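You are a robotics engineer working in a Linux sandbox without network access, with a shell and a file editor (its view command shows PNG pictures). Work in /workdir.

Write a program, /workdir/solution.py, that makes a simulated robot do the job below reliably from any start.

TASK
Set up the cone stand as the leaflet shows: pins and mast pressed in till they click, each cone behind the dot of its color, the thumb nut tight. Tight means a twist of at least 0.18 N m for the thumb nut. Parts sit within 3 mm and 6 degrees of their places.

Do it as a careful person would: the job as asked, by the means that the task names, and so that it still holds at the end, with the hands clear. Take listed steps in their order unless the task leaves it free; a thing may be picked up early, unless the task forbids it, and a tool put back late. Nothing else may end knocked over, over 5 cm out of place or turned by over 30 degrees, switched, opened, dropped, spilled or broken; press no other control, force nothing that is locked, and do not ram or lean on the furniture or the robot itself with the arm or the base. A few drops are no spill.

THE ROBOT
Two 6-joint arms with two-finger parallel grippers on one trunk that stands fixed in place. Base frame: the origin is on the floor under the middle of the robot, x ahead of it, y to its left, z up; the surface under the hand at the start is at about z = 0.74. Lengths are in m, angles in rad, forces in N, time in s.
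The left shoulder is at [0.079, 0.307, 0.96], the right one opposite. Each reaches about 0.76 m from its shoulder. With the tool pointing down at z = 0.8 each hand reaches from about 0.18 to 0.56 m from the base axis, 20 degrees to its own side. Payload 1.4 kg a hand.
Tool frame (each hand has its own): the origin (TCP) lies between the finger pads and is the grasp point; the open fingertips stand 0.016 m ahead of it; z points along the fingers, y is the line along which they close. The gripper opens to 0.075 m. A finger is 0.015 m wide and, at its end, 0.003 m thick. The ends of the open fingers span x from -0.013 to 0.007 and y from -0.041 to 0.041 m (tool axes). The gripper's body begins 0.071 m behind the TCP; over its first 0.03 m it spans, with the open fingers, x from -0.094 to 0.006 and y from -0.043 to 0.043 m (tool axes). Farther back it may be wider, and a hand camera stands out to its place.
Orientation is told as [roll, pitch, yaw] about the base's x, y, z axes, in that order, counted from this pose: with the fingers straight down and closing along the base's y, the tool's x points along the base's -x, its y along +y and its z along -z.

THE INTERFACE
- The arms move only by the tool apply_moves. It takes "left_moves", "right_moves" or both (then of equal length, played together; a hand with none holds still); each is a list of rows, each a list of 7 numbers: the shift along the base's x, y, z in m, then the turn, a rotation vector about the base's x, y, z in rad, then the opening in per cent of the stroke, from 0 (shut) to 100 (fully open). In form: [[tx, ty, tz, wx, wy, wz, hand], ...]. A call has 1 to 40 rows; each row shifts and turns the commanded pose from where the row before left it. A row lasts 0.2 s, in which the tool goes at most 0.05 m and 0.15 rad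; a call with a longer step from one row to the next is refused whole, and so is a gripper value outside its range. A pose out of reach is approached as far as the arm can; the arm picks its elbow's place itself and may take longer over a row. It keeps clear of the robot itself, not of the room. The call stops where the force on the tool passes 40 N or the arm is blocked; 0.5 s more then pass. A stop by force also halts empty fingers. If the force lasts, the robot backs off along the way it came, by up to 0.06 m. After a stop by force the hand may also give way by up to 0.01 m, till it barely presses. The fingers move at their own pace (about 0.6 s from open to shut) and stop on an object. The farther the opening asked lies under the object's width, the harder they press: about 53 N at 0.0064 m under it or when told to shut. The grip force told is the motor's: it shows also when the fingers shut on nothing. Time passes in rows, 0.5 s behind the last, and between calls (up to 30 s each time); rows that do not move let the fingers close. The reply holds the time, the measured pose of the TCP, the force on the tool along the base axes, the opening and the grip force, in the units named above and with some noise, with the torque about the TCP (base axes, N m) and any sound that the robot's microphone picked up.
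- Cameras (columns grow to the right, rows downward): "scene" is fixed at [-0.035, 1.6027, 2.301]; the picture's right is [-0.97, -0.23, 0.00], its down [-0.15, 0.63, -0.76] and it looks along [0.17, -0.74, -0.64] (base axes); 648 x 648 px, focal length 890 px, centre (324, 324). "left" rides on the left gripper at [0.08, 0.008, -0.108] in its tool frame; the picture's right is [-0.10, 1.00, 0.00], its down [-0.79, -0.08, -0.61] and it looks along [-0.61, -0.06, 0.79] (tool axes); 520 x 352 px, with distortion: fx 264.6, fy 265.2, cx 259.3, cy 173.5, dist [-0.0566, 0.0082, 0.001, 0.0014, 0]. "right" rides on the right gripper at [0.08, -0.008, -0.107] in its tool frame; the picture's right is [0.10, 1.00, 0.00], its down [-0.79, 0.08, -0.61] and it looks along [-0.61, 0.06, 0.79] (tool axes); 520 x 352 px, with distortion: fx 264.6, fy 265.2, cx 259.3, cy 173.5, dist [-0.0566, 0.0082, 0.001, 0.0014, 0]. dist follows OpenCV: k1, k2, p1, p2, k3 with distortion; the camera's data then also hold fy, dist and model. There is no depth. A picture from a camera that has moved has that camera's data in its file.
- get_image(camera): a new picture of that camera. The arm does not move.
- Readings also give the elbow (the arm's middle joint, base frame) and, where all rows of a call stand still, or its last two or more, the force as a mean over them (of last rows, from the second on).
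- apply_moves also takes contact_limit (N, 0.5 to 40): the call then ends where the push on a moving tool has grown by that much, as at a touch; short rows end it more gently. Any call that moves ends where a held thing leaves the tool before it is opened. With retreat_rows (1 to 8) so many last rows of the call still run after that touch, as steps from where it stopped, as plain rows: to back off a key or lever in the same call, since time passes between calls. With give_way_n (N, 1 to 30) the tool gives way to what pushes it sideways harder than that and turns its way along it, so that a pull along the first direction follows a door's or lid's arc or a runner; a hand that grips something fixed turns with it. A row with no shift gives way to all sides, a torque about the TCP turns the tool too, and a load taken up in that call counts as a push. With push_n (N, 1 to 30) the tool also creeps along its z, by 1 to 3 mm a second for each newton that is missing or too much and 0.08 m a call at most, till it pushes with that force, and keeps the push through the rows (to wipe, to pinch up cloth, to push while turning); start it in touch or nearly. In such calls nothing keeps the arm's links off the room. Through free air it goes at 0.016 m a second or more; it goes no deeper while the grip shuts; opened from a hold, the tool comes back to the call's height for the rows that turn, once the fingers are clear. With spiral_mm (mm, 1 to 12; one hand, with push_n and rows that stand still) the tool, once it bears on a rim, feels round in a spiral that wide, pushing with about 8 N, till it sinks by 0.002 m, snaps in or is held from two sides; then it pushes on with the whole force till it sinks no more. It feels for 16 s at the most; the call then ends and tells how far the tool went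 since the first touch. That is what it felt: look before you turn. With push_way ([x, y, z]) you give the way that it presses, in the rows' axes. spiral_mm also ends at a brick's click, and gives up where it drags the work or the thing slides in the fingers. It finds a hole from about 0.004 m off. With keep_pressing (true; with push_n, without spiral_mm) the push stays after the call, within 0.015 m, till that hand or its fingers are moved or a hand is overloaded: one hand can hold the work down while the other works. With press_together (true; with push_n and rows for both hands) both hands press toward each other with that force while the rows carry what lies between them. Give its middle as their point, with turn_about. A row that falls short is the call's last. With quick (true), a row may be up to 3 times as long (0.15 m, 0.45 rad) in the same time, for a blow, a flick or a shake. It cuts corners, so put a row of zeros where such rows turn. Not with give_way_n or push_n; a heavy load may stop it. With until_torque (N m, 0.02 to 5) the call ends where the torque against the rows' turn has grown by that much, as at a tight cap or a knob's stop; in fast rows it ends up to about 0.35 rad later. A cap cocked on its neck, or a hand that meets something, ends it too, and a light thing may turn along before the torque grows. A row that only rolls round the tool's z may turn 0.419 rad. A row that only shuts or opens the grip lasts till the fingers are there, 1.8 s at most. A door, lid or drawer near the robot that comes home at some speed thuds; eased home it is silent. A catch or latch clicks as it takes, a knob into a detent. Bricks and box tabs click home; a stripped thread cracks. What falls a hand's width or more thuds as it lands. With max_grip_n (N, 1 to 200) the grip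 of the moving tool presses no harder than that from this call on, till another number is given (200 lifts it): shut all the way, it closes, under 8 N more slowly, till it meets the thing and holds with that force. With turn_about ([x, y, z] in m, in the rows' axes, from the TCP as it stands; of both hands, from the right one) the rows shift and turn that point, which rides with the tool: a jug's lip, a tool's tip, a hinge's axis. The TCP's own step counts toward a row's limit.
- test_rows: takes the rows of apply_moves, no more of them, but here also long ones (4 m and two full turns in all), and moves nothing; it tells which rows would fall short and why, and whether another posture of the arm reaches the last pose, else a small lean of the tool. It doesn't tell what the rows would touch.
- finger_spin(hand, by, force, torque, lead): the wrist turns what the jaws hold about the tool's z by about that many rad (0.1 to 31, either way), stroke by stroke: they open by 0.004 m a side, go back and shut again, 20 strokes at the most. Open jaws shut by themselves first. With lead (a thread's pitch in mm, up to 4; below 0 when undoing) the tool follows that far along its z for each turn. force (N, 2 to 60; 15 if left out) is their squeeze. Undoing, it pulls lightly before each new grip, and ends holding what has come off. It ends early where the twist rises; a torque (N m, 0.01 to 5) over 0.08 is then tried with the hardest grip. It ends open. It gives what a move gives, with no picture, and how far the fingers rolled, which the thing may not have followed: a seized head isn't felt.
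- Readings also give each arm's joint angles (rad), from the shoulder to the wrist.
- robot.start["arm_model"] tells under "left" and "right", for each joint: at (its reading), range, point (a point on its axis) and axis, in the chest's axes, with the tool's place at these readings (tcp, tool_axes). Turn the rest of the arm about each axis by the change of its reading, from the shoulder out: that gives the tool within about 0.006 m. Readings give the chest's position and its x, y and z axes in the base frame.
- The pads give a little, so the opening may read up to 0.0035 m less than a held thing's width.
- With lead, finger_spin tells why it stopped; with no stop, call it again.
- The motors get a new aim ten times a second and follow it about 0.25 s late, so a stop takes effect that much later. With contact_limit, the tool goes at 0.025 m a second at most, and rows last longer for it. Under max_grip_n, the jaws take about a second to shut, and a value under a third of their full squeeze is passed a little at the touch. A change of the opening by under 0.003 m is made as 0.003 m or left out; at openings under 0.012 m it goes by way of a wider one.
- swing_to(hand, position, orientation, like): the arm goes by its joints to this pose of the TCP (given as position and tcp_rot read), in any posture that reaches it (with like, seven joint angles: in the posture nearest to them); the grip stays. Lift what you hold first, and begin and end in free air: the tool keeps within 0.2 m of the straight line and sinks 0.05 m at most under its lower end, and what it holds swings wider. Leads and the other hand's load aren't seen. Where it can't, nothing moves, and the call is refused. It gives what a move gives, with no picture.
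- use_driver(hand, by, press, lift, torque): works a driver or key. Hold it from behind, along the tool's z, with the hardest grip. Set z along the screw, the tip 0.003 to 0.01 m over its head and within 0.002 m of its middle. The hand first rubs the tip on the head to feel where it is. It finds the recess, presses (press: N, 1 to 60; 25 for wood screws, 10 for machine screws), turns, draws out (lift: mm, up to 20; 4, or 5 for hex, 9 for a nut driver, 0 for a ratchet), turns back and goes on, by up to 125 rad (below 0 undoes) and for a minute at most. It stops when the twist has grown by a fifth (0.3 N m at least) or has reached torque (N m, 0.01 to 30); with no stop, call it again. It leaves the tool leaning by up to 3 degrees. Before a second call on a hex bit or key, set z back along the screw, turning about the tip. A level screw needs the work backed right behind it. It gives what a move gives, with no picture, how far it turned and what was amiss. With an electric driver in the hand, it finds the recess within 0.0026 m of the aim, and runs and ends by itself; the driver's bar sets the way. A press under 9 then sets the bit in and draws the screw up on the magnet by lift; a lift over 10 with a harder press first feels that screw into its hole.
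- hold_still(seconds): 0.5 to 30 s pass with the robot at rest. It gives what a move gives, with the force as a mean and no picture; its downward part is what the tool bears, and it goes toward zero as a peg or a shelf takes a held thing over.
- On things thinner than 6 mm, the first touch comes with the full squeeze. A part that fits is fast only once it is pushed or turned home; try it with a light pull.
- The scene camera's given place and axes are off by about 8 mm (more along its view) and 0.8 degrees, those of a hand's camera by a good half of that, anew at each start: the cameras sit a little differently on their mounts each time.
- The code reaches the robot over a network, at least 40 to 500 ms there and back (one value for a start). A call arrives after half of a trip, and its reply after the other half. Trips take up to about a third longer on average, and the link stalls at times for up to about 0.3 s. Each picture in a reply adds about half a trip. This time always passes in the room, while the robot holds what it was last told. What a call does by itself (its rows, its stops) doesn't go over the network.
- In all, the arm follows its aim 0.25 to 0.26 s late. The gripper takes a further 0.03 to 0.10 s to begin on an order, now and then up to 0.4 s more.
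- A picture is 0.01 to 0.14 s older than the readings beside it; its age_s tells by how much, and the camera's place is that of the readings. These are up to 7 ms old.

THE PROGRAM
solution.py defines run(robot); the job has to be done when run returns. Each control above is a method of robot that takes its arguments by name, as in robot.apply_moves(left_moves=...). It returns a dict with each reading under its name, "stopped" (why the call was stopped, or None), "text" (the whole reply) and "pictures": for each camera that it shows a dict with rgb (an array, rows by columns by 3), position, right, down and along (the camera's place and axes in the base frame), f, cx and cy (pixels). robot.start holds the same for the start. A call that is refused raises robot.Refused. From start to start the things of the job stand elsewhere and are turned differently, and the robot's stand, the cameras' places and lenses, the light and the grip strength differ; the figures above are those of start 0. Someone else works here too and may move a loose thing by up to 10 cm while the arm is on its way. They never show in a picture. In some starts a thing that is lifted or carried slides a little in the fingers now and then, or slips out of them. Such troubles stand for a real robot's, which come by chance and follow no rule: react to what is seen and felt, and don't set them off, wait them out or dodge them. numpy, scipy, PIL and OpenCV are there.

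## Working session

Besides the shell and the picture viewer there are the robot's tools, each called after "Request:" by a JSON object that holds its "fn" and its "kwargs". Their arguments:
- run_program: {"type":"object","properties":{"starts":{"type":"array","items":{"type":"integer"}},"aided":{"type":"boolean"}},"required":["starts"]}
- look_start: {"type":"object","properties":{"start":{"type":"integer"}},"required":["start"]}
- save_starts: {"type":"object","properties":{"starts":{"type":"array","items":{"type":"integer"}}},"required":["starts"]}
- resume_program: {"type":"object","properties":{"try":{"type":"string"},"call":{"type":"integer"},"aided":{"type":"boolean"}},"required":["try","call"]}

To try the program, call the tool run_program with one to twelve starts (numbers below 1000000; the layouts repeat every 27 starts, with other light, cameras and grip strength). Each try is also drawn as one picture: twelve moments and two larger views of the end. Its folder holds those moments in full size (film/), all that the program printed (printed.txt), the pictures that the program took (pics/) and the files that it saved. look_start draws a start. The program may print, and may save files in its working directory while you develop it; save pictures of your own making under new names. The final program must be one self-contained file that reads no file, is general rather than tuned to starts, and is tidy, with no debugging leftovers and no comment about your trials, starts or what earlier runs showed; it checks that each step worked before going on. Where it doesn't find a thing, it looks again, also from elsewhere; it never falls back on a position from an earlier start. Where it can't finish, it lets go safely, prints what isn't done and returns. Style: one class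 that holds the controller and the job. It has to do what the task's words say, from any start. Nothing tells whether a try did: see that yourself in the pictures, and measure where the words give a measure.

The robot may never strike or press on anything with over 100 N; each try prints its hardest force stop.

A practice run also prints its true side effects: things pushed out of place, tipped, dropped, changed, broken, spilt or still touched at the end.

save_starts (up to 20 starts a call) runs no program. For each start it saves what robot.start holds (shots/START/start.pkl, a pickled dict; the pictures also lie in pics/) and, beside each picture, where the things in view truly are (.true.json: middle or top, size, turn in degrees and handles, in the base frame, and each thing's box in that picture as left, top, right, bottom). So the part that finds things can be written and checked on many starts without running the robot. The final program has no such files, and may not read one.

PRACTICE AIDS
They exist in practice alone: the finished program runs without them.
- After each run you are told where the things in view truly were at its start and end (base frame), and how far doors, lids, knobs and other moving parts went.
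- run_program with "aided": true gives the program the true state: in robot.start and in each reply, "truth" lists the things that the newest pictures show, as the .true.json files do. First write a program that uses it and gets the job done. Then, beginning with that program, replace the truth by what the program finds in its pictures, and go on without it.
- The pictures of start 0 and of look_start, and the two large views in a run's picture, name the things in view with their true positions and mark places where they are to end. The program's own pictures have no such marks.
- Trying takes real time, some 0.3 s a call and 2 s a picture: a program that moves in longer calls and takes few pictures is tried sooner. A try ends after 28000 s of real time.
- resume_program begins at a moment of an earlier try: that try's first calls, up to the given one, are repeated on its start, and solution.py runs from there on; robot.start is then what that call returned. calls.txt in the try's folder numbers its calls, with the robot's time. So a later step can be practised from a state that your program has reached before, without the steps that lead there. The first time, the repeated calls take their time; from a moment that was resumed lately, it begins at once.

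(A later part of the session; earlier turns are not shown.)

```bash
cd /workdir; cat src/d_ctl.py
```

```text
# ------------------------------------------------------------------------------- controller

TRUNK = [block(shift(0.085), 0.09, 0.48, 0.0, 0.84, 0.905), block(shift(-0.04), 0, 0, 0.07, 0.9, 1.6)]
ROW_SHIFT, ROW_TURN = 0.04, 0.13
SIGHT = np.array([-math.sin(19 * DEG), 0, math.cos(19 * DEG)])   # past the fingers, tool axes
DITHER = JOINT_SLACK * (1, 1, -1, 1, 1, 1)
# Views from above as the left hand takes them: x, y, yaw and lean (degrees).
HIGH_VIEWS = [(0.37, 0.12, -15, 20), (0.30, 0.05, -80, 6), (0.30, 0.25, -70, 6), (0.30, 0.44, -65, 6),
              (0.40, 0.30, 0, 24), (0.36, 0.47, 15, 16), (0.30, 0.36, 75, 6), (0.30, 0.17, 60, 6)]
MORE_VIEWS = [(0.28, 0.30, 0, 2), (0.29, 0.10, -30, 3), (0.28, 0.52, 60, 8), (0.42, 0.2, 50, 20),
              (0.42, 0.42, -45, 20), (0.33, 0.0, -10, 14)]


class ConeStand:
    """Controls both arms and puts the stand together.  A step that fails raises RuntimeError."""

    def __init__(self, robot):
        self.robot = robot
        self.state = np.zeros(33)     # the errors of both arms, then the base's x, y and yaw
        self.doubt = spread(*ARM_ERRORS, *ARM_ERRORS, 1, 1, 1)
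        self.hands = [Record(name=name, side=side, span=slice(15 * k, 15 * k + 15), order=100.0,
                             load=None, mount=None, cream=None)
                      for k, (name, side) in enumerate((('left', -1), ('right', 1)))]
        self.take_readings(robot.start)
        for hand in self.hands:
            hand.aim = hand.read
            hand.mount = inverse(hand.read) @ self.given_camera(robot.start['pictures'][hand.name])
        self.colours = None           # of the base's dots from left to right, once it is found
        self.base, self.rack = Part('base'), Part('rack')
        self.socket = Part('socket', parent=self.base, seat=pose(SOCKET * (1, 1, 0) + UP * BASE_TOP))
        self.mast = Part('mast', parent=self.rack, seat=shift(0.08, 0.03))
        self.bar, self.nut = Part('bar'), Part('nut')
        self.parts = [self.base, self.socket, self.rack, Part('block', parent=self.rack, seat=self.mast.seat),
                      *[Part('pin', parent=self.rack, seat=shift(0, y, 0.004)) for y in (0.09, 0.03, -0.03, -0.09)],
                      self.mast, *[Part('cone', colour) for colour in SPOTS if colour != 'dark'], self.bar,
                      *[Part('holder') for _ in range(4)], self.nut]
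        self.ceiling = TABLE + 0.2    # all that is not yet surveyed is taken to be lower than this
        self.bare = self.tray = None  # maps of the ground

    # ---- readings and commands

    def take_readings(self, reply):
        for hand in self.hands:
            rotation = Rotation.from_euler('xyz', reply[hand.name + '_tcp_rot']).as_matrix()
            hand.read = pose(reply[hand.name + '_position'], rotation @ FINGERS_DOWN)
            hand.q = np.delete(reply[hand.name + '_joint angles'], 2)
            hand.opening = reply[hand.name + '_opening']
            hand.force = np.array(reply[hand.name + '_ft_force'])
            hand.torque = np.array(reply[hand.name + '_ft_torque'])

    @staticmethod
    def given_camera(picture):
        axes = np.c_[picture['right'], picture['down'], picture['along']]
        return pose(picture['position'], Rotation.from_matrix(axes).as_matrix())

    def other(self, hand):
        return self.hands[hand is self.hands[0]]

    def tool(self, hand, q=None):
        """The tool's true pose, now or at given joint readings."""
        return true_tool(hand.side, self.state[hand.span], hand.q if q is None else q)

    def joints(self, hand, tool):
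        return read_joints(hand.side, self.state[hand.span], tool)

    def joints_for(self, hand, tool):
        q = self.joints(hand, tool)
        if joint_room(q) < 0:
            raise RuntimeError(f'a pose is out of the {hand.name} arm\'s reach')
        return q

    def send(self, hand, path, orders=None, **options):
        """Commands one row for each set of joint angles, and returns the last reply."""
        for first in range(0, len(path), 40):
            rows, aim = [], hand.aim
            for k, q in enumerate(path[first:first + 40], first):
                goal = forward(hand.side, q)[0]
                hand.order = hand.order if orders is None else orders[k]
                rows.append([*(place_of(goal) - place_of(aim)).tolist(),
                             *turn_of(goal @ inverse(aim)).tolist(), float(hand.order)])
                aim = goal
            reply = self.apply(hand, rows, aim, **options)
            if reply['stopped'] or reply['short']:
                break
        return reply

    def apply(self, hand, rows, aim, **options):
        """Plays rows.  After a stop or a push the robot's aim is taken to be where the tool is."""
        reply = dict(self.robot.apply_moves(**{hand.name + '_moves': rows}, **options))
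        self.take_readings(reply)
        reply['short'] = 'out of reach' in reply['text']
        hand.aim = hand.read if reply['stopped'] or reply['short'] or 'push_n' in options else aim
        return reply

    def stay(self, hand, rows=1, **options):
        return self.apply(hand, [[0.0] * 6 + [float(hand.order)]] * rows, hand.aim, **options)

    def open_to(self, hand, width):
        hand.order = 100 * min(1.0, width / STROKE)
        self.stay(hand)

    def shut(self, hand, force):
        hand.order = 0.0
        self.stay(hand, 3, max_grip_n=force)

    def aimed_joints(self, hand):
        q = backward(hand.side, hand.aim)
        return hand.q if q is None else q

    def leg(self, hand, start, end, pace=1.0):
        """Joint angles, one set a row, along a straight line in joint space."""
        frames = [forward(hand.side, q)[0] for q in np.linspace(start, end, 9)]
        steps = np.array([gap(a, b) for a, b in zip(frames, frames[1:])])
        rows = 8 * max(norm(steps[:, :3]).max() / ROW_SHIFT, norm(steps[:, 3:]).max() / ROW_TURN)
        return list(np.linspace(start, end, int(rows / pace) + 2)[1:])

    @staticmethod
    def dither(q):
        """A fading shake of the command, which frees the joints from their friction."""
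        return [q + DITHER * size * (-1) ** k for k, size in enumerate(np.linspace(1.7, 0.5, 10))] + [q]

    def run_path(self, hand, path, settle=False):
        reply = self.send(hand, path + (self.dither(path[-1]) if settle else []))
        if reply['stopped'] or reply['short']:
            raise RuntimeError(f'the {hand.name} arm was stopped: {reply["stopped"] or "out of reach"}')
        if settle:
            offset = gap(hand.aim, hand.read)
            hand.aim = hand.aim @ nudge(offset * (0.8 if norm(offset[:3]) > 2 * MM else 0.4))

    def straight(self, hand, start, end, step):
        """Joint angles along a straight line of the tool, led ahead by the joints' lag."""
        move, twist = place_of(end) - place_of(start), turn_of(end @ inverse(start))
        count = int(max(norm(move) / step, norm(twist) / (3 * step))) + 1
        path = np.array([self.joints_for(hand, pose(place_of(start) + share * move,
                                                    turn(share * twist) @ start[:3, :3]))
                         for share in np.linspace(0, 1, count + 1)])
        lead = JOINT_SLACK * np.clip((path[1:] - path[0]) / 0.004, -1, 1)
        return list(path[1:] + 0.85 * lead), path[-1]

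    def slide(self, hand, goal, step=0.01, settle=False, start=None):
        """Moves the tool straight to a pose in free air."""
        path, end = self.straight(hand, self.tool(hand) if start is None else start, goal, step)
        self.run_path(hand, path + [end] * settle, settle)

    def adjust(self, hand, goal):
        """Brings the tool exactly to a pose close by."""
        self.run_path(hand, self.leg(hand, self.aimed_joints(hand), self.joints_for(hand, goal), 0.4), True)

    def bring(self, hand, goal, point, tolerance):
        """Moves the tool to a pose and corrects it till a point that rides with it is exact."""
        self.slide(hand, goal, settle=True)
        for _ in range(3):
            if norm(carry(self.tool(hand) @ inverse(goal), point) - point) < tolerance:
                break
            self.adjust(hand, goal)

    def bear(self, hand, goal, point, forces, wiggle=0.0):
        """Presses a point down with one force a row, by leading the soft joints past a pose."""
        q = self.joints_for(hand, goal)
        path = [q + lead_for(hand.side, q, point, -UP * force)
                + wiggle * DITHER * (-1) ** k * (k < len(forces) - 1) for k, force in enumerate(forces)]
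        return self.send(hand, self.leg(hand, self.aimed_joints(hand), path[0])[:-1] + path)

    # ---- paths

    def blocks(self, without=()):
        """The robot's trunk and all parts that are known and not held."""
        return TRUNK + [piece for part in self.parts if part.frame is not None and part.hand is None
                        and part not in without for piece in part_blocks(part)]

    def obstacles(self, hand):
        """All that a hand has to keep clear of, the table and the other arm included."""
        other = self.other(hand)
        flange, places, _ = forward(other.side, other.q)
        limb = [*np.linspace(places[2], places[3], 5), *np.linspace(places[4], carry(flange, (-0.044, 0, -0.08)), 3)]
        balls = np.vstack([self.balls(other, other.q)[::2], np.c_[limb, np.full(8, 0.075)]])
        return np.array(self.blocks() + [floor(self.ceiling)] + [
            block(shift(x, y), 0, 0, radius + 0.01, z - radius, z + radius) for x, y, z, radius in balls])

    def balls(self, hand, q, opening=None, load=True):
        """Balls that fill the hand, its load and the forearm; the fingers come first."""
        errors = self.state[hand.span]
        flange, places, _ = forward(hand.side, q + joint_errors(errors, q))
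        own = hand_balls(hand.opening if opening is None else opening)
        if load and hand.load is not None:
            own = np.vstack([own, balls_at(hand.load.grip, BALLS[hand.load.kind])])
        arm = np.c_[np.linspace(places[2], places[3], 5), np.full(5, 0.045)]
        return np.vstack([balls_at(flange @ nudge(errors[9:]), own), arm])

    def route(self, hand, goal):
        """Joint-space corners of a path that keeps clear of all known things."""
        start, blocks = self.aimed_joints(hand), self.obstacles(hand)
        ends = [(self.balls(hand, q), clearance(self.balls(hand, q), blocks)) for q in (start, goal)]

        def travelled(a, b):
            return norm(a[:, :3] - b[:, :3]).max()

        def clear(a, b):
            count = int(travelled(self.balls(hand, a), self.balls(hand, b)) / 0.015) + 2
            for share in sorted(np.linspace(0, 1, count), key=lambda s: abs(s - 0.5)):
                balls = self.balls(hand, a + share * (b - a))
                need = min(0.025, *[room - 0.002 + 0.1 * travelled(balls, end) for end, room in ends])
                if clearance(balls, blocks) < need:
                    return False
            return True

        def ways_out(q):
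            tool = self.tool(hand, q)
            outward = unit((place_of(tool) - shoulder(hand.side)) * (1, 1, 0))
            corners = [self.joints(hand, pose(place_of(tool) + up * UP - back * outward,
                                              turn(lean * np.cross(outward, UP)) @ tool[:3, :3]))
                       for up in (0.04, 0.09, 0.15, 0.22) for back in (-0.06, 0.0, 0.05, 0.12)
                       for lean in (0.0, 0.4)]
            return [q] + [c for c in corners if joint_room(c) > 0.03 and clear(q, c)]

        if clear(start, goal):
            return [goal]
        pairs = [(a, b) for ups in [ways_out(goal)] for a in ways_out(start) for b in ups]
        for a, b in sorted(pairs, key=lambda p: norm(p[0] - start) + norm(p[1] - p[0]) + norm(goal - p[1])):
            if clear(a, b):
                return [q for q in (a, b) if q is not start and q is not goal] + [goal]
        raise RuntimeError(f'no clear path for the {hand.name} arm')

    def travel(self, hand, goal, settle=False):
        corners = [self.aimed_joints(hand)] + self.route(hand, self.joints_for(hand, goal))
        path = []
        for a, b in zip(corners, corners[1:]):
            path += self.leg(hand, a, b, 0.8 if hand.load else 1.0) + [b]
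        self.run_path(hand, path, settle)

    def park(self, hand):
        rest = hand_pose((0.24, -0.45 * hand.side, 1.03), -0.6 * hand.side, 20 * DEG)
        if norm(place_of(self.tool(hand)) - place_of(rest)) > 0.04:
            self.travel(hand, rest)

    # ---- cameras and calibration

    def look(self, hand):
        """A picture of a hand's camera, with the grippers marked as hiding what is behind them."""
        picture = self.robot.get_image(camera=hand.name)['pictures'][hand.name]
        shot = make_shot(picture, self.tool(hand) @ hand.mount)
        other = self.other(hand)
        shot.hand, shot.q, shot.opening, shot.other = hand, hand.q, hand.opening, (other, other.q, other.opening)
        self.mark_gripper(shot)
        return shot

    def mark_gripper(self, shot):
        shot.camera = self.tool(shot.hand, shot.q) @ shot.hand.mount
        shot.hidden[:] = 0
        for hand, q, opening in ((shot.hand, shot.q, shot.opening), shot.other):
            for piece in gripper_pieces(opening):
                corners = carry(self.tool(hand, q), piece)
                if hand is shot.hand or carry(inverse(shot.camera), corners)[:, 2].min() > 0.03:
                    cover(shot.hidden, shot, corners)

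    def tie_camera(self, shot):
        """Finds the open fingers in a picture and so the camera's place on the hand."""
        hand, outline = shot.hand, finger_outline(shot.hand.side)
        nothing = np.zeros_like(shot.hidden)
        start, _ = best_shift(shot, self.tool(hand, shot.q), outline, grid(MM, 0.015, 0.015, 0.015), nothing)
        fit = fit_outline([(shot, nothing)], outline, start, start, spread(*[0.005] * 3, *[0.006] * 3))
        if fit.share < 0.7:
            return False
        hand.mount = inverse(fit.frame) @ shot.camera
        self.mark_gripper(shot)
        return True

    def put(self, part, frame):
        """Notes where a part is, and with it all that sits in it."""
        part.frame = frame
        if frame is not None:
            part.last = place_of(frame)
        for child in self.parts:
            if child.parent is part:
                self.put(child, None if frame is None else frame @ child.seat)

    def masked(self, shot, subject=None):
        """The shot's mask with the known parts added that may hide the subject (None: any)."""
        hidden, eye = shot.hidden.copy(), place_of(shot.camera)
        for part in self.parts:
            if part.frame is None or part in (subject, self.base, self.socket):
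                continue
            frame = self.tool(part.hand) @ part.grip if part.hand else part.frame
            corners = carry(frame, HULLS[part.kind])
            if subject is not None and not part.hand and part.parent is not subject and (
                    corners[:, 2].max() < subject.frame[2, 3] + 0.008 or part is subject.parent
                    or norm(frame[:2, 3] - eye[:2]) > norm(subject.frame[:2, 3] - eye[:2]) - 0.01):
                continue
            if carry(inverse(shot.camera), corners)[:, 2].min() > 0.01:
                cover(hidden, shot, corners, 3)
        return hidden

    def see_base(self, shot):
        """The base's pose as this picture shows it, or None.  It also improves the calibration."""
        views, fit = [(shot, self.masked(shot))], None
        if self.colours:
            start, _ = best_shift(shot, self.base.frame, base_outline, grid(MM, 0.008, 0.008, 0), views[0][1])
            fit = fit_outline(views, base_outline, start, start, spread(0.004, 0.004, 0.002, 0.006, 0.006, 0.02))
        if fit is None or fit.share < 0.75 or fit.hits < 60:
            found = find_base(shot, self.colours)
            if found is None:
                return None
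            if self.colours is None:
                self.state[30:] = *found.frame[:2, 3], heading(found.frame)
            fit = fit_outline(views, base_outline, found.frame, found.frame, spread(*[0.008] * 3, *[0.03] * 3))
            if fit.share < 0.65 or fit.hits < 60:
                return None
            self.colours = found.colours
        seen = inverse(shot.camera) @ fit.frame
        self.learn(shot, seen, fit.doubt)
        self.mark_gripper(shot)
        pixels = project(shot, carry(shot.camera @ seen, PLAIN))
        plain = in_view(shot, pixels, views[0][1])
        if plain.sum() > 8:
            cream = np.median(sample(shot.smooth, pixels)[plain], 0)
            shot.hand.cream = cream if shot.hand.cream is None else 0.8 * shot.hand.cream + 0.2 * cream
        return shot.camera @ seen

    def learn(self, shot, seen, noise):
        """Kalman update of the arm's errors and the base's place from one sight of the base."""
        hand = shot.hand

        def miss(state):
            camera = true_tool(hand.side, state[hand.span], shot.q) @ hand.mount
            return gap(seen, inverse(camera) @ shift(*state[30:32], TABLE) @ spin(state[32]))

        lever = transport(inverse(hand.mount @ seen))
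        noise = 3 * noise + lever @ spread(*[0.7 * MM] * 3, *[0.003] * 3) @ lever.T
        for drift in (0.1 * MM, 0.05):
            doubt = self.doubt + spread(*[0] * 30, drift, drift, 5 * drift)
            state = self.state
            for _ in range(3):
                off = miss(state)
                slopes = np.array([miss(state + 1e-5 * axis) - off for axis in np.eye(33)]).T / 1e-5
                surprise = off + slopes @ (self.state - state)
                weight = np.linalg.inv(slopes @ doubt @ slopes.T + noise)
                gain = doubt @ slopes.T @ weight
                state = self.state - gain @ surprise
            if surprise @ weight @ surprise < 25:
                self.state, self.doubt = state, doubt - gain @ slopes @ doubt
                break
        self.put(self.base, shift(*self.state[30:32], TABLE) @ spin(self.state[32]))

    def view_poses(self, hand, target, distances, leans, turns, room=0.025):
        """Clear and reachable tool poses whose camera sees the target past the fingers."""
        blocks, away = self.obstacles(hand), target - shoulder(hand.side)
        for distance in distances:
            for lean in leans:
                for angle in turns:
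                    tool = hand_pose(target, math.atan2(away[1], away[0]) + angle * DEG, lean * DEG)
                    tool = tool @ pose(-place_of(hand.mount) - distance * SIGHT)
                    q = self.joints(hand, tool)
                    if joint_room(q) > 0.06 and clearance(self.balls(hand, q, STROKE), blocks) > room:
                        yield tool

    def high_view(self, hand, x, y, yaw, lean):
        """A picture from above everything; y and yaw are given as for the left hand."""
        self.travel(hand, hand_pose((x, -hand.side * y, 1.0), -hand.side * yaw * DEG, lean * DEG))
        return self.look(hand)

    def first_sight(self, hand):
        """Ties a hand's camera to its fingers and finds the base."""
        tied = False
        for view in ((0.34, 0.1, -20, 12), (0.37, 0.1, -20, 24), (0.3, 0.1, -20, 2), (0.35, 0.0, -20, 16)):
            shot = self.high_view(hand, *view)
            tied = tied or self.tie_camera(shot)
            if tied and self.see_base(shot) is not None:
                return
        raise RuntimeError(f'the {hand.name} camera does not find the base')

    def calibrate(self, hand, distances, count):
        """Looks at the base from several sides, and returns the shots."""
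        views = [(tool, self.joints(hand, tool)) for tool in self.view_poses(
            hand, carry(self.base.frame, (-0.01, 0, BASE_TOP)), distances, (-5, 8, 20, 32), range(-60, 61, 20))]
        shots, used = [], []
        while views and len(shots) < count and len(used) < 2 * count:
            used.append(hand.q)
            self.travel(hand, max(views, key=lambda view: norm(np.array(used) - view[1]).min())[0])
            shot = self.look(hand)
            if self.see_base(shot) is not None:
                shots.append(shot)
        return shots
```

```bash
cd /workdir; cat src/e_see.py src/f_plan.py
```

```text
    # ---- finding the parts

    def survey(self):
        """Calibrates both arms, maps the ground and finds all parts."""
        for hand in self.hands:
            self.slide(hand, shift(z=1.01 - self.tool(hand)[2, 3]) @ self.tool(hand), 0.03)
        shots = []
        for hand in self.hands:
            self.park(self.other(hand))
            self.first_sight(hand)
            shots += self.calibrate(hand, (0.36, 0.42, 0.48), 3)
            for view in HIGH_VIEWS:
                shots.append(self.high_view(hand, *view))
                self.see_base(shots[-1])
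        self.study(shots)
        self.find_lost()
        self.ceiling = TRAY
        for hand in self.hands[::-1]:
            self.park(self.other(hand))
            self.calibrate(hand, (0.2, 0.25), 3)

    def study(self, shots):
        for shot in shots:
            self.mark_gripper(shot)
        for part in self.lost():
            self.identify(part, shots)
        self.bare, self.tray = ground_map([(shot, self.masked(shot)) for shot in shots])

    def lost(self):
        return [part for part in self.parts if part.frame is None and part.parent is None]

    def find_lost(self):
        """Looks from above for the parts whose places are not known, nearest views first."""
        if not self.lost():
            return
        near, shots = self.lost()[0].last, []

        def distance(hand, view):
            x, y, yaw, lean = view
            ahead = 0.35 * math.tan((lean + 19) * DEG) - 0.1
            return math.hypot(x + ahead * math.cos(yaw * DEG) - near[0],
                              y + ahead * math.sin(yaw * DEG) + hand.side * near[1])

        for hand, view in sorted(itertools.product(self.hands, HIGH_VIEWS + MORE_VIEWS),
                                 key=lambda pair: distance(*pair))[:16]:
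            self.park(self.other(hand))
            shots.append(self.high_view(hand, *view))
            if len(shots) % 2 == 0:
                for part in self.lost():
                    self.identify(part, shots[-6:])
                if not self.lost():
                    return
        raise RuntimeError(f'the {self.lost()[0].kind} is not found')

    def identify(self, part, shots):
        """Searches the whole table in some shots for a lost part."""
        views, best, last = [(shot, self.masked(shot)) for shot in shots], None, part.last
        for frame in likely_places(views, part.kind, part.colour or SECTIONS[part.kind][0], 4):
            part.frame = frame
            fit = self.fit_resting(part, shots, 0.012)
            if fit is not None and (best is None or fit.share > best.share):
                best = fit
                if fit.share > 0.75:
                    break
        part.frame, part.last = None, last
        if best is not None and best.share > 0.5:
            self.put(part, best.frame)

    def fit_resting(self, part, shots, reach):
        """Fits a part that is not held in its three best shots; None if none shows enough of it."""
        outline = outline_of(part)
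        views = [(shot, self.masked(shot, part)) for shot in shots]
        sights = [sight_of(*view, outline, part.frame) for view in views]
        views = [views[k] for k in np.argsort(sights)[-3:] if sights[k] > max(12, 0.3 * max(sights))]
        if not views:
            return None
        tilt = 0.15 if part.parent is None and part.kind in ('holder', 'bar', 'nut') else 0.015
        middle = shift(z=SHAPES[part.kind][-1][-1] * MM / 2)
        fits = [match(views, outline, [part.frame @ middle @ pose(rotation=turn((0, roll, 0))) @ inverse(middle)],
                      grid(max(0.7 * MM, reach / 10), reach, reach, 0),
                      spread(0.005, 0.005, 0.003, tilt, tilt, 0.06))
                for roll in ((0, -0.4, 0.4) if part.kind == 'bar' and part.parent is None else (0,))]
        return max(fits, key=lambda fit: fit.share)

    def relocate(self, part, shot, reach):
        """Refits a part near where it was, and tells whether it is there."""
        fit = self.fit_resting(part, [shot], reach)
        if fit is None or fit.share < 0.45:
            return False
        if part.parent is not None:
            part.seat = inverse(part.parent.frame) @ fit.frame
        self.put(part, fit.frame)
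        return True

    def check_surroundings(self, shot):
        """Raises if a loose part that should show in a shot has been moved."""
        moved = []
        for part in self.parts:
            if part.kind not in SECTIONS or part.frame is None or part.parent or part.hand:
                continue
            if not 0.03 < carry(inverse(shot.camera), place_of(part.frame))[2] < 0.35:
                continue
            _, pixels, normals, _ = trace(shot, part.frame, outline_of(part))
            pixels = pixels - 5 * normals
            seen = in_view(shot, pixels, self.masked(shot, part))
            if seen.sum() > 25 and seen.mean() > 0.4:
                tinted = sample(tint_mask(shot, part.colour or SECTIONS[part.kind][0]), pixels)[seen].mean()
                if tinted < 0.35 and not self.relocate(part, shot, 0.012):
                    moved.append(part)
        for part in moved:
            self.put(part, None)
        if moved:
            raise RuntimeError(f'the {moved[0].kind} has been moved')

    # ---- measuring a held part

    def fit_held(self, part, shot):
        """Fits a part in its own hand's shot; it may have slid or turned between the fingers."""
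        tool, outline = shot.camera @ inverse(part.hand.mount), OUTLINES[part.kind]
        part.frame = tool @ part.grip
        views, lever = [(shot, shot.hidden)], transport(inverse(part.grip))
        roll = 0.01 if part.kind in ('pin', 'mast') else 0.04
        doubt = lever @ spread(0.002, 0.001, 0.003, roll, 0.05, roll) @ lever.T
        fit = fit_outline(views, outline, part.frame, part.frame, doubt, (6, 4, 3, 2, 2))
        if fit.share < 0.75:
            frames = [tool @ pose(rotation=turn((0, angle * DEG, 0))) @ part.grip for angle in range(-24, 25, 4)]
            wide = match(views, outline, frames, grid(1.5 * MM, 0.003, 0.003, 0.018), doubt)
            fit = wide if wide.share > fit.share + 0.1 else fit
        return fit

    def anchor(self, shots, reference):
        """Shifts each shot's camera so that the reference shows just where it is believed to be."""
        if reference is self.base:
            sights = [(self.see_base(shot), inverse(shot.camera)) for shot in shots]
        else:
            fit = self.fit_resting(reference, shots, 0.005)
            if fit is not None and fit.share > 0.5:
                reference.seat = inverse(reference.parent.frame) @ fit.frame
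                self.put(reference, fit.frame)
            sights = []
            for shot in shots:
                fit = fit_outline([(shot, self.masked(shot, reference))], outline_of(reference), reference.frame,
                                  reference.frame, spread(*[0.002] * 3, *[0.005] * 3))
                sights.append((fit.frame if fit.share > 0.5 and fit.hits > 30 else None, inverse(shot.camera)))
        for shot, (seen, into) in zip(shots, sights):
            shot.anchored = seen is not None
            if shot.anchored:
                shot.camera = reference.frame @ inverse(into @ seen)

    def measure(self, part, reference, lookouts):
        """Measures a held part against a reference, with its own camera and the other from lookouts."""
        hand, witness, shots = part.hand, self.other(part.hand), []
        for lookout in sorted(lookouts, key=lambda tool: norm(gap(self.tool(witness), tool))):
            if norm(gap(self.tool(witness), lookout)[:3]) > 0.02:
                self.travel(witness, lookout)
            shots.append(self.look(witness))
        own = self.look(hand)
        self.anchor(shots + [own], reference)
        fit = self.fit_held(part, own)
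        if fit.share < 0.4:
            raise RuntimeError(f'the {part.kind} does not show in the fingers')
        part.frame = fit.frame
        views = [(shot, self.masked(shot, part)) for shot in shots if shot.anchored]
        if views:
            slack = 0.7 * MM if own.anchored else 2 * MM
            doubt = 3 * fit.doubt + spread(*[slack] * 3, *[0.004] * 3)
            joint = fit_outline(views, OUTLINES[part.kind], fit.frame, fit.frame, doubt, (6, 4, 3, 2, 2))
            part.frame = joint.frame if joint.share > 0.35 else fit.frame
        part.grip = inverse(self.tool(hand)) @ part.frame

    def lookouts(self, part, target, count):
        """Poses for the other hand from which its camera sees a point under a held part."""
        hand, witness = part.hand, self.other(part.hand)
        blocks, balls = self.blocks([self.base, self.socket, self.mast]), self.balls(hand, hand.q)
        options = []
        for tool in self.view_poses(witness, target, (0.2, 0.24, 0.29), (12, 25, 38, 52), range(-90, 91, 15), 0.04):
            way = place_of(tool @ witness.mount) - target
            ray = np.c_[target + np.linspace(0.08, 0.8, 24)[:, None] * way, np.zeros(24)]
            if min(clearance(ray, blocks), (norm(ray[:, None, :3] - balls[:, :3]) - balls[:, 3]).min()) > 0.006:
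                options.append((tool, unit(way), norm(way)))
        ways = [unit(place_of(self.tool(hand) @ hand.mount) - target)] if count == 1 else []
        best = max(itertools.combinations(options, min(count, len(options))), key=lambda chosen: (
            min([0.8] + [norm(np.cross(a, b)) for a, b in itertools.combinations(ways + [o[1] for o in chosen], 2)])
            - sum(option[2] + 0.3 * option[1][2] for option in chosen)))
        return [option[0] for option in best]

    # ---- planning a grasp

    def grasp_pose(self, part, azimuth, lean, follow):
        """The tool's pose for taking a part; follow is the share of the part's tilt that it takes on."""
        spec, tipped = GRIPS[part.kind], np.cross(UP, part.frame[:3, 2])
        level = turn(-unit(tipped) * tilt_of(part.frame) * (1 - follow * (tilt_of(part.frame) > 5 * DEG)))
        frame = pose(carry(part.frame, UP * spec.height), level @ part.frame[:3, :3])
        tool = frame @ hand_pose((0, 0, 0), azimuth, lean) @ shift(z=-spec.ahead)
        tips = balls_at(tool, hand_balls(spec.wide)[:FINGER_BALLS])
        return pose(frame[:3, 2] * max(0.0, TABLE + 2 * MM - (tips[:, 2] - tips[:, 3]).min())) @ tool

    def ease(self, hand, tools, opening, others, own):
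        """Up to 1: how much room the joints and the hand have at all of some poses; 0 if too little.

        Only the gripper's body has to keep clear of the blocks called own.
        """
        poses = []
        for tool in tools:
            poses.append(self.joints(hand, tool))
            if joint_room(poses[-1]) < 0.04:
                return 0.0
        worst = 1.0
        for q in poses:
            balls = self.balls(hand, q, opening, False)
            worst = min(worst, joint_room(q) / 0.2, clearance(balls, others) / 0.015,
                        clearance(balls[FINGER_BALLS:], own) / 0.015)
            if worst < 0.15:
                return 0.0
        return worst * (1 - 0.04 * abs(poses[0][5]) - 0.1 * abs(poses[0][4] - math.pi / 2))

    def takings(self, part):
        """For each hand's name and lean: the ease, azimuth and follow of the best way to take a part."""
        spec = GRIPS[part.kind]
        near = [p for p in self.parts if p is part or p is part.parent is self.base]
        others = np.array(self.blocks(near))
        own = np.array([floor(TRAY - 0.004)] + [piece for p in near for piece in part_blocks(p)])
        found = {}
        for hand, lean in itertools.product(self.hands, spec.leans):
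            options = []
            for follow in (1, 0.5, 0) if tilt_of(part.frame) > 5 * DEG else (1,):
                for azimuth in np.array(spec.azimuths) * DEG:
                    tool = self.grasp_pose(part, azimuth, lean * DEG, follow)
                    tools = [tool, shift(z=spec.lift) @ tool, tool @ shift(z=-0.045), tool @ shift(z=-0.09)]
                    options.append((self.ease(hand, tools, spec.wide, others, own) * (0.5 + follow / 2),
                                    azimuth, follow))
            found[hand.name, lean] = max(options)
        return found

    def settings(self, hand, part, grip, place):
        """The ease of setting a part down at a place, for each turn about the place's z."""
        spec, seat = GRIPS[part.kind], place_frame(place)
        near = [p for p in self.parts if p.frame is not None and p is not part and place.parent is not None
                and (p is self.base or norm(p.frame[:2, 3] - seat[:2, 3]) < 0.01)]
        others = np.array(self.blocks(near + [part]))
        own = np.array([floor(TRAY - 0.004)] + [piece for p in near for piece in part_blocks(p)])
        eases = {}
        for angle in spec.turns:
            tool = seat @ spin(angle * DEG) @ inverse(grip)
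            tools = [tool, shift(z=place.entry + HOVER) @ tool, tool @ shift(z=-0.05)]
            eases[angle] = self.ease(hand, tools, spec.width + 0.014, others, own)
        return eases

    @staticmethod
    def widest_stroke(eases):
        """The longest run of turns (degrees, lowest and highest) that are all easy."""
        runs = [list(run) for easy, run in itertools.groupby(range(-360, 360, 15), lambda a: eases[a % 360] > 0.35)
                if easy]
        longest = max(runs, key=len, default=[0])
        return longest[0], longest[-1]

    def leavings(self, part, place):
        """For each hand's name and lean: the ease of the best way to set a part down at a place."""
        spec, found = GRIPS[part.kind], {}
        for hand, lean in itertools.product(self.hands, spec.leans):
            tool = hand_pose(UP * spec.height, spec.azimuths[0] * DEG, lean * DEG) @ shift(z=-spec.ahead)
            eases = self.settings(hand, part, inverse(tool), place)
            if part is self.nut and place.parent:
                low, high = self.widest_stroke(eases)
                found[hand.name, lean] = min(1.0, (high - low) / 165) * (high - low >= 30)
            else:
                found[hand.name, lean] = max(eases.values())
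        return found

    def pair_up(self, part, place, takings, leavings):
        """The best plan that takes a part to a place; its ease is 0 if there is none."""
        def ease(key):
            return min(takings[key][0], leavings[key]) * (1 - 0.012 * abs(key[1] - GRIPS[part.kind].leans[0]))

        key = max(takings, key=ease)
        return Record(part=part, place=place, hand=self.hands[key[0] == 'right'], lean=key[1] * DEG,
                      azimuth=takings[key][1], follow=takings[key][2], ease=ease(key))

    def plan(self, part, place):
        return self.pair_up(part, place, self.takings(part), self.leavings(part, place))

    def next_plan(self, parts, places):
        """Shares places out among parts and chooses what to do first: far places before near ones."""
        takings = [self.takings(part) for part in parts]
        leavings = [self.leavings(parts[0], place) for place in places]
        table = [[self.pair_up(part, place, taking, leaving) for place, leaving in zip(places, leavings)]
                 for part, taking in zip(parts, takings)]
        choices = [[row[k] for row, k in zip(table, order)] for order in itertools.permutations(range(len(places)))]
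        plans = max((plans for plans in choices if all(p.part.colour == p.place.colour for p in plans)),
                    key=lambda plans: sum(math.log(plan.ease + 0.01) for plan in plans))
        return max(plans, key=lambda plan: (
            min(plan.ease, 0.4), round(norm(place_of(place_frame(plan.place)) - shoulder(plan.hand.side)), 2),
            plan.ease))

    def spare_plan(self, part, places, keep_out=()):
        """A plan that sets a part down on free, level ground from where it can reach one of its places."""
        half_x, half_y, radius = np.array(SHAPES[part.kind][0][:3]) * MM
        reach = [int(size / CELL) * 2 + 1 for size in (half_x + radius + 0.008, 0.8 * half_y + radius + 0.008)]
        blocks, spots = np.array(self.blocks([part])[len(TRUNK):] + list(keep_out)), []
        for ground, height in ((self.bare, TABLE), (self.tray, TRAY)):
            level = cv2.erode(np.uint8(ground), np.ones(reach, np.uint8))[::3, ::3] > 0
            for x, y in CELLS[::3, ::3][level]:
                away = math.hypot(x - 0.06, abs(y) - 0.3)
                if 0.24 < away < 0.52:
                    room = clearance(balls_at(shift(x, y, height), BALLS[part.kind]), blocks)
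                    if room > 0.012:
                        spots.append((abs(away - 0.36) + 0.25 * abs(y) + 0.2 * norm(part.frame[:2, 3] - (x, y))
                                      - 4 * min(room, 0.045), x, y, height))
        takings, onward = self.takings(part), [self.leavings(part, place) for place in places]
        origin, tried, best = part.frame, [], None
        for _, *spot in sorted(spots):
            if len(tried) < 14 and all(norm(np.subtract(spot, other)) > 0.045 for other in tried):
                tried.append(spot)
                place = new_place(None, shift(*spot))
                plan = self.pair_up(part, place, takings, self.leavings(part, place))
                if plan.ease > 0 and places:
                    part.frame = shift(*spot)
                    again = self.takings(part)
                    plan.ease = min(plan.ease, max(self.pair_up(part, None, again, leaving).ease for leaving in onward))
                    part.frame = origin
                if best is None or plan.ease > best.ease:
                    best = plan
                if best.ease > 0.55:
                    break
        if best is None or best.ease == 0:
            raise RuntimeError(f'there is no way to move the {part.kind}')
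        return best
```

```bash
cd /workdir; cat dev.py off.py shots.py x8.py x9.py dump2.py; ls runs; ls runs/018_start2; ls shots/0
```

```text
import pickle, time, traceback, os
np.set_printoptions(precision=1, suppress=True, linewidth=170)
class Logged:
    def __init__(s, robot): s.r = robot; s.start = robot.start; s.Refused = robot.Refused; s.n = 0; s.truth = robot.start.get('truth'); s.t = 0; s.calls = []
    def __getattr__(s, name):
        def call(**k):
            s.n += 1
            r = getattr(s.r, name)(**k)
            if r.get('truth'): s.truth = r['truth']
            s.t = r.get('time_s', s.t)
            extra = [l for l in r['text'].split('\n') if l and not l.startswith(('time_s', 'left_', 'right_', 'chest')) and 'joints allow' not in l]
            if extra and name != 'get_image': print(f'   [{s.n} t{s.t:.0f}]', ' | '.join(extra)[:400])
            s.calls.append((s.n, name, k, {a: b for a, b in r.items() if a not in ('pictures', 'truth')}))
            return r
        return call
def show(f): return f'{place_of(f)*1000} yaw {heading(f)/DEG:.1f} tilt {tilt_of(f)/DEG:.1f}'
KINDS = {'spool pin': 'pin', 'square mast': 'mast', 'cone holder': 'holder', 'thread guide bar': 'bar', 'thumb nut': 'nut'}
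class Dev(ConeStand):
    def __init__(s, robot):
        s.calls = 26; s.shots = []; s.tag = ''
        if len(robot.start.get('pictures', ())) == 3: super().__init__(Logged(robot))
        else: s.robot = Logged(robot)
    def look(s, hand, tag=None):
        shot = super().look(hand)
        s.shots.append(dict(n=s.robot.n, tag=tag or s.tag, hand=hand.name, q=hand.q, opening=hand.opening, state=s.state.copy(), mount=hand.mount, camera=shot.camera, tool=s.tool(hand), other=s.tool(s.other(hand)),
            png=cv2.imencode('.png', shot.rgb)[1], f=shot.focal, c=shot.centre, lens=shot.lens, truth=s.robot.truth))
        return shot
    def truth_parts(s):
        out = []
        for t in s.robot.truth:
            kind = 'cone' if t['name'].endswith('thread cone') else KINDS.get(t['name'])
            if kind:
                f = shift(*t['centre']) @ spin((t['yaw'] + 90) * DEG) @ shift(z=-t['size'][2] / 2)
                out.append(new_part(kind, f, t['name'].split()[0] if kind == 'cone' else None))
        return out
    def true_frame(s, kind, near):
        b = [t for t in s.robot.truth if 'stand base' in t['name']]
        if b: s.gauge = place_of(s.base) - (*b[0]['centre'][:2], TABLE)
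        return pose(s.gauge) @ min((p.frame for p in s.truth_parts() if p.kind == kind), key=lambda f: norm(place_of(f) - near))
    def bear(s, hand, tool, point, forces, wiggle=0.0):
        q = s.joints_for(hand, tool); path = []
        for k, f in enumerate(forces):
            path.append(q + lead_for(hand.side, q, point, -UP * f) + wiggle * DITHER * (-1) ** k * (k < len(forces) - 1))
        a = s.aimed_joints(hand); path = s.leg(hand, a, path[0])[:-1] + path
        r = s.send(hand, path); g = gap(tool, s.tool(hand)); q1 = s.aimed_joints(hand)
        print(f'[{s.robot.n} t{s.robot.t:.0f}] bear {forces[-1]:.0f} off {tool[:3,:3] @ g[:3] * 1000} rot {tool[:3,:3] @ g[3:] / DEG} dq {(hand.q - q) * 1000} F {hand.force} T {hand.torque*100} open {hand.opening*1000:.1f}')
        return r
    def xpick(s, hand, part, local, yaw, lean, width, force, lift=0.04):
        grip = hand_pose(carry(part.frame, local), yaw * DEG, lean * DEG)
        s.open_to(hand, width)
        s.travel(hand, shift(z=0.05) @ grip); s.look(hand, 'over ' + part.kind)
        s.slide(hand, grip, settle=True); s.look(hand, 'at'); s.shut(hand, force); s.status(hand, 'shut')
        s.slide(hand, shift(z=lift) @ grip, 0.008); s.look(hand, 'lifted')
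        part.holder, hand.load, part.grip = hand, part, inverse(grip) @ part.frame
    def xhover(s, hand, part, frame, high=0.02, low=0.003):
        goal = frame @ inverse(part.grip)
        s.travel(hand, shift(z=high) @ goal, True); s.see_base(s.look(hand, 'hover'))
        f = s.true_frame(part.kind, place_of(frame)); part.grip = inverse(s.tool(hand)) @ pose(place_of(f), (s.tool(hand) @ part.grip)[:3, :3])
        goal = frame @ inverse(part.grip)
        s.slide(hand, shift(z=low) @ goal, settle=True); s.status(hand, 'near'); s.look(hand, 'near'); s.off(part, frame)
        return goal
    def off(s, part, frame): print('  off', (place_of(s.true_frame(part.kind, place_of(frame))) - place_of(frame)) * 1000, [(t['yaw'], t['tilt']) for t in s.robot.truth if norm(np.array(t['centre'][:2]) - frame[:2, 3]) < 0.012 and part.kind in t['name'].split()[-1]])
    def xrelease(s, hand, part, frame, width, up=0.05):
        s.open_to(hand, width); s.look(hand, 'open'); s.off(part, frame); part.frame = s.true_frame(part.kind, place_of(frame)); part.holder = hand.load = None
        s.slide(hand, shift(z=up) @ s.tool(hand))
    def xview(s, hand, target, yaw, lean, d, tag):
        s.travel(hand, hand_pose(target, yaw * DEG, lean * DEG) @ pose(-place_of(hand.mount) - d * SIGHT)); return s.look(hand, tag)
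    def tell(s, *names):
        for t in s.robot.truth:
            if any(n in t['name'] for n in names): print('   truth', t['name'], t['centre'], t['yaw'], t['tilt'], t.get('foot_top_z'))
    def status(s, hand, tag=''):
        print(f'[{s.robot.n} t{s.robot.t:.0f}] {tag} {hand.name} {place_of(s.tool(hand))*1000} F {hand.force} T {hand.torque*100} open {hand.opening*1000:.1f}')
    def checkpoint(s, name):
        s.calls = s.robot.n
        pickle.dump({k: v for k, v in s.__dict__.items() if k not in ('robot', 'shots')}, open(f'cp_{name}.pkl', 'wb')); print('checkpoint', name, 'call', s.robot.n)
    def restore(s, path):
        s.__dict__.update(pickle.load(open(path, 'rb'))); s.robot.n = s.calls
    def save(s):
        pickle.dump(dict(shots=s.shots, calls=s.robot.calls), open('log.pkl', 'wb'))
def run(robot):
    s = Dev(robot)
    try: experiment(s)
    except Exception: traceback.print_exc()
    finally: s.save()
import pickle,json,glob,sys,time
for f in sorted(glob.glob('/workdir/src/[a-z]_*.py')): exec(compile(open(f).read(),f,'exec'))
from shots import load
from mont import mont
np.set_printoptions(precision=1, suppress=True, linewidth=170)
def show(f): return f'{place_of(f)*1000} yaw {heading(f)/DEG:.1f} tilt {tilt_of(f)/DEG:.1f}'
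def stand(run):
    class R: start=pickle.load(open(f'shots/{int(run.split("start")[1])%27}/start.pkl','rb'))
    return ConeStand(R)
def toshot(s,r,keep=False):
    h=s.hands[r['hand']=='right']
    if not keep: s.state=r['state'].copy(); h.mount=r['mount']
    h.q=r['q'];h.opening=r['opening']
    sh=make_shot(dict(rgb=r['rgb'],f=r['f'][0],fy=r['f'][1],cx=r['c'][0],cy=r['c'][1],dist=r['lens']),np.eye(4));sh.hand=h;sh.q=r['q'];sh.opening=r['opening'];s.mark_gripper(sh);sh.rec=r
    return sh
def draw(sh,items,sc=2,crop=None,hidden=None):
    m=cv2.resize(sh.rgb[...,::-1].copy(),None,fx=sc,fy=sc,interpolation=cv2.INTER_CUBIC)
    for frame,outline,col in items:
        _,px,_,_=trace(sh,frame,outline)
        for p,v in zip(px,in_view(sh,px,hidden)):
            if v: cv2.circle(m,tuple(np.int32((p+.5)*sc-.5+.5)),1,col,-1) if sc>2.5 else m.__setitem__((int((p[1]+.5)*sc),int((p[0]+.5)*sc)),col)
    if crop is not None:
        u,v,r=crop;M=np.float32([[1,0,-(u-r)*sc],[0,1,-(v-r)*sc]]).round();m=cv2.warpAffine(m,M,(int(2*r*sc),int(2*r*sc)))
    return m
KINDS = {'spool pin': 'pin', 'square mast': 'mast', 'cone holder': 'holder', 'thread guide bar': 'bar', 'thumb nut': 'nut'}
def tparts(truth):
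    out=[]
    for t in truth or ():
        kind='cone' if t['name'].endswith('thread cone') else KINDS.get(t['name'])
        if kind:
            p=new_part(kind,shift(*t['centre'])@spin((t['yaw']+90)*DEG)@shift(z=-t['size'][2]/2),t['name'].split()[0] if kind=='cone' else None);p.tilt=t['tilt'];out.append(p)
    return out
def residuals(sh,frame,outline,hidden=None,reach=3):
    pts,px,n,sd=trace(sh,frame,outline);o,c=find_edges(sh,px,n,sd,reach);v=in_view(sh,px,hidden)&(c>.08)
    d=carry(inverse(sh.camera),pts)[:,2]
    return carry(inverse(frame),pts)[v]*1000,(o*d/265*1000)[v],(n)[v]
import os
def survey_runs(): return [r for r in sorted(os.listdir('runs')) if r[:3] in('017','018','019') and os.path.getsize(f'runs/{r}/log.pkl')>3e6]
def load_survey(run,tags=('first','high','survey')):
    s=stand(run);L=load(run)['shots'];last=[r for r in L if r['tag']=='low'][0]
    s.state=last['state'].copy();s.colours=['yellow','green','red','blue']
    for r in L: s.hands[r['hand']=='right'].mount=r['mount']
    shots=[toshot(s,r,True) for r in L if r['tag'] in tags]
    for h in s.hands: h.cream=np.median([np.median(sample(sh.smooth,px)[in_view(sh,px)],0) for sh in shots if sh.hand is h for px in[project(sh,carry(s.base,PLAIN))] if in_view(sh,px).sum()>8],0)
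    T={}
    for r in L:
        for t in r['truth']: T[t['name'],tuple(np.round(t['centre'][:2],2))]=t
    b=[t for t in T.values() if 'stand base' in t['name']][0]
    G=s.base@inverse(shift(*b['centre'][:2],TABLE)@spin((b['yaw']+90)*DEG))
    P=tparts(T.values())
    for p in P: p.frame=G@p.frame
    return s,shots,P
import sys,pickle,cv2,numpy as np
from mont import mont
def load(run): 
    L=pickle.load(open(f'runs/{run}/log.pkl','rb'))
    for s in L['shots']: s['rgb']=cv2.imdecode(s['png'],1)
    return L
if __name__=='__main__':
    L=load(sys.argv[1])['shots'];sel=eval('np.r_['+sys.argv[2]+']') if len(sys.argv)>2 else range(len(L))
    cols=int(sys.argv[3]) if len(sys.argv)>3 else 3;sc=float(sys.argv[4]) if len(sys.argv)>4 else 1
    crop=eval(sys.argv[5]) if len(sys.argv)>5 else None
    ims=[]
    for i in sel:
        if i>=len(L): break
        s=L[i];m=s['rgb'][...,::-1]
        if crop: m=m[crop[1]:crop[3],crop[0]:crop[2]]
        m=cv2.resize(m,None,fx=sc,fy=sc,interpolation=cv2.INTER_CUBIC);cv2.putText(m,f"{i} c{s['n']} {s['hand'][0]} {s['tag']}",(4,m.shape[0]-6),0,.5,(0,255,255),1);ims.append(m)
    mont(ims,'v/a.png',cols);print(len(L))
def experiment(s):
    s.restore('/workdir/runs/015_start4/cp_neartight.pkl')
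    L, R = s.hands; n = L.load
    p = carry(s.base, SOCKET + (0, 0, 0.166)); top = pose(p)
    g = inverse(n.grip); y0 = heading(g) - math.pi
    hi, lo = 23 * DEG - y0, -100 * DEG - y0
    a = hi; z = -0.0112; p1 = p + (0.002, 0.002, 0)
    for stroke, force in enumerate((14, 20, 26, 32, 40, 48, 60, 60)):
        parts = 1 if stroke < 1 else 4
        for part in range(parts):
            b = hi + (lo - hi) * (part + 1) / parts
            angles = np.linspace(a, b, int(abs(a - b) / 0.12) + 2)
            qs = [s.joints_for(L, pose(p1 + UP * z) @ spin(t) @ g) for t in angles]
            path = [q + 0.85 * JOINT_SLACK * np.clip((q - q0) / 0.004, -1, 1) for q0, q in zip(qs, qs[1:])]
            r = s.send(L, s.leg(L, s.aimed_joints(L), path[0])[:-1] + path + path[-1:] * 3); a = b
            t = pose(p + UP * z) @ spin(a) @ g; d = gap(t @ n.grip, s.tool(L) @ n.grip)
            print(f'{stroke} rot {d[3:] / DEG} Tz {L.torque[2] * 100:.0f} open {L.opening * 1000:.1f} grip {r["left_grip_force"]}')
        s.look(L, 'stroke'); s.off(n, top); s.tell('stand base')
        s.open_to(L, 0.037)
        qs = [s.joints_for(L, pose(p1 + UP * z) @ spin(t) @ g) for t in np.linspace(a, hi, int(abs(a - hi) / 0.12) + 2)]; a = hi
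        s.send(L, [q + 0.85 * JOINT_SLACK * np.clip((q - q0) / 0.004, -1, 1) for q0, q in zip(qs, qs[1:])])
        s.shut(L, force)
    s.open_to(L, 0.037); s.slide(L, shift(z=0.04) @ s.tool(L))
SURVEY = [(0.37, 0.12, -15, 20), (0.30, 0.05, -80, 6), (0.30, 0.25, -70, 6), (0.30, 0.44, -65, 6), (0.40, 0.30, 0, 24),
          (0.36, 0.47, 15, 16), (0.30, 0.36, 75, 6), (0.30, 0.17, 60, 6)]
def experiment(s):
    for hand in s.hands:
        s.slide(hand, shift(z=1.01 - s.tool(hand)[2, 3]) @ s.tool(hand), 0.03)
    seen = {}
    for hand in s.hands:
        s.park(s.other(hand))
        s.tag = 'first'; s.first_sight(hand)
        s.tag = 'high'; print('high', len(s.calibrate(hand, (0.36, 0.42, 0.48), 3)))
        s.tag = 'survey'
        for view in SURVEY:
            shot = s.high_view(hand, *view); s.see_base(shot)
    s.robot.get_image(camera='scene')
    s.parts = s.truth_parts(); print(len(s.parts)); s.ceiling = TABLE + 0.008
    for hand in s.hands[::-1]:
        s.park(s.other(hand))
        s.tag = 'low'; print('low', len(s.calibrate(hand, (0.2, 0.25), 3)))
    print('base', show(s.base), s.colours); s.tell('stand base')
import json,pickle,numpy as np
for s in range(27):
    T={}
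    for c in('scene','left','right'):
        t=json.load(open(f'shots/{s}/pics/000_{c}.true.json'))
        for th in t['things']: T[(th['name'],tuple(th['centre']))]=th
    def f(n): return ' '.join('(%d,%d%s%s)'%(th['centre'][0]*1000,th['centre'][1]*1000,(',y%d'%th['yaw']) if n in('base','bar','mast') else '',(',t%d'%th['tilt']) if th['tilt'] else '') for th in T.values() if n in th['name'])
    print(s,len(T),'B',f('base'),'H',f('holder'),'bar',f('bar'),'M',f('mast'),'N',f('nut'))
    print('      P',f('pin'),'C',*[c[0]+f(c+' thread') for c in('yellow','green','red','blue')], {th['name'] for th in T.values()}-{'cone stand base','cone holder','yellow thread cone','green thread cone','red thread cone','blue thread cone','thread guide bar','spool pin','square mast','thumb nut'} or '')
003_start4
004_start11
004_start6
005_start4
006_start4
007_start4
008_start4
009_start4
010_start4
011_start4
012_start4
013_start4
014_start4
015_start4
016_start4
017_start0
017_start1
018_start10
018_start13
018_start15
018_start19
018_start2
018_start21
018_start23
018_start26
018_start3
018_start5
018_start6
018_start9
calls.txt
film
film.png
log.pkl
pics
printed.txt
solution.py
pics
start.pkl
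```

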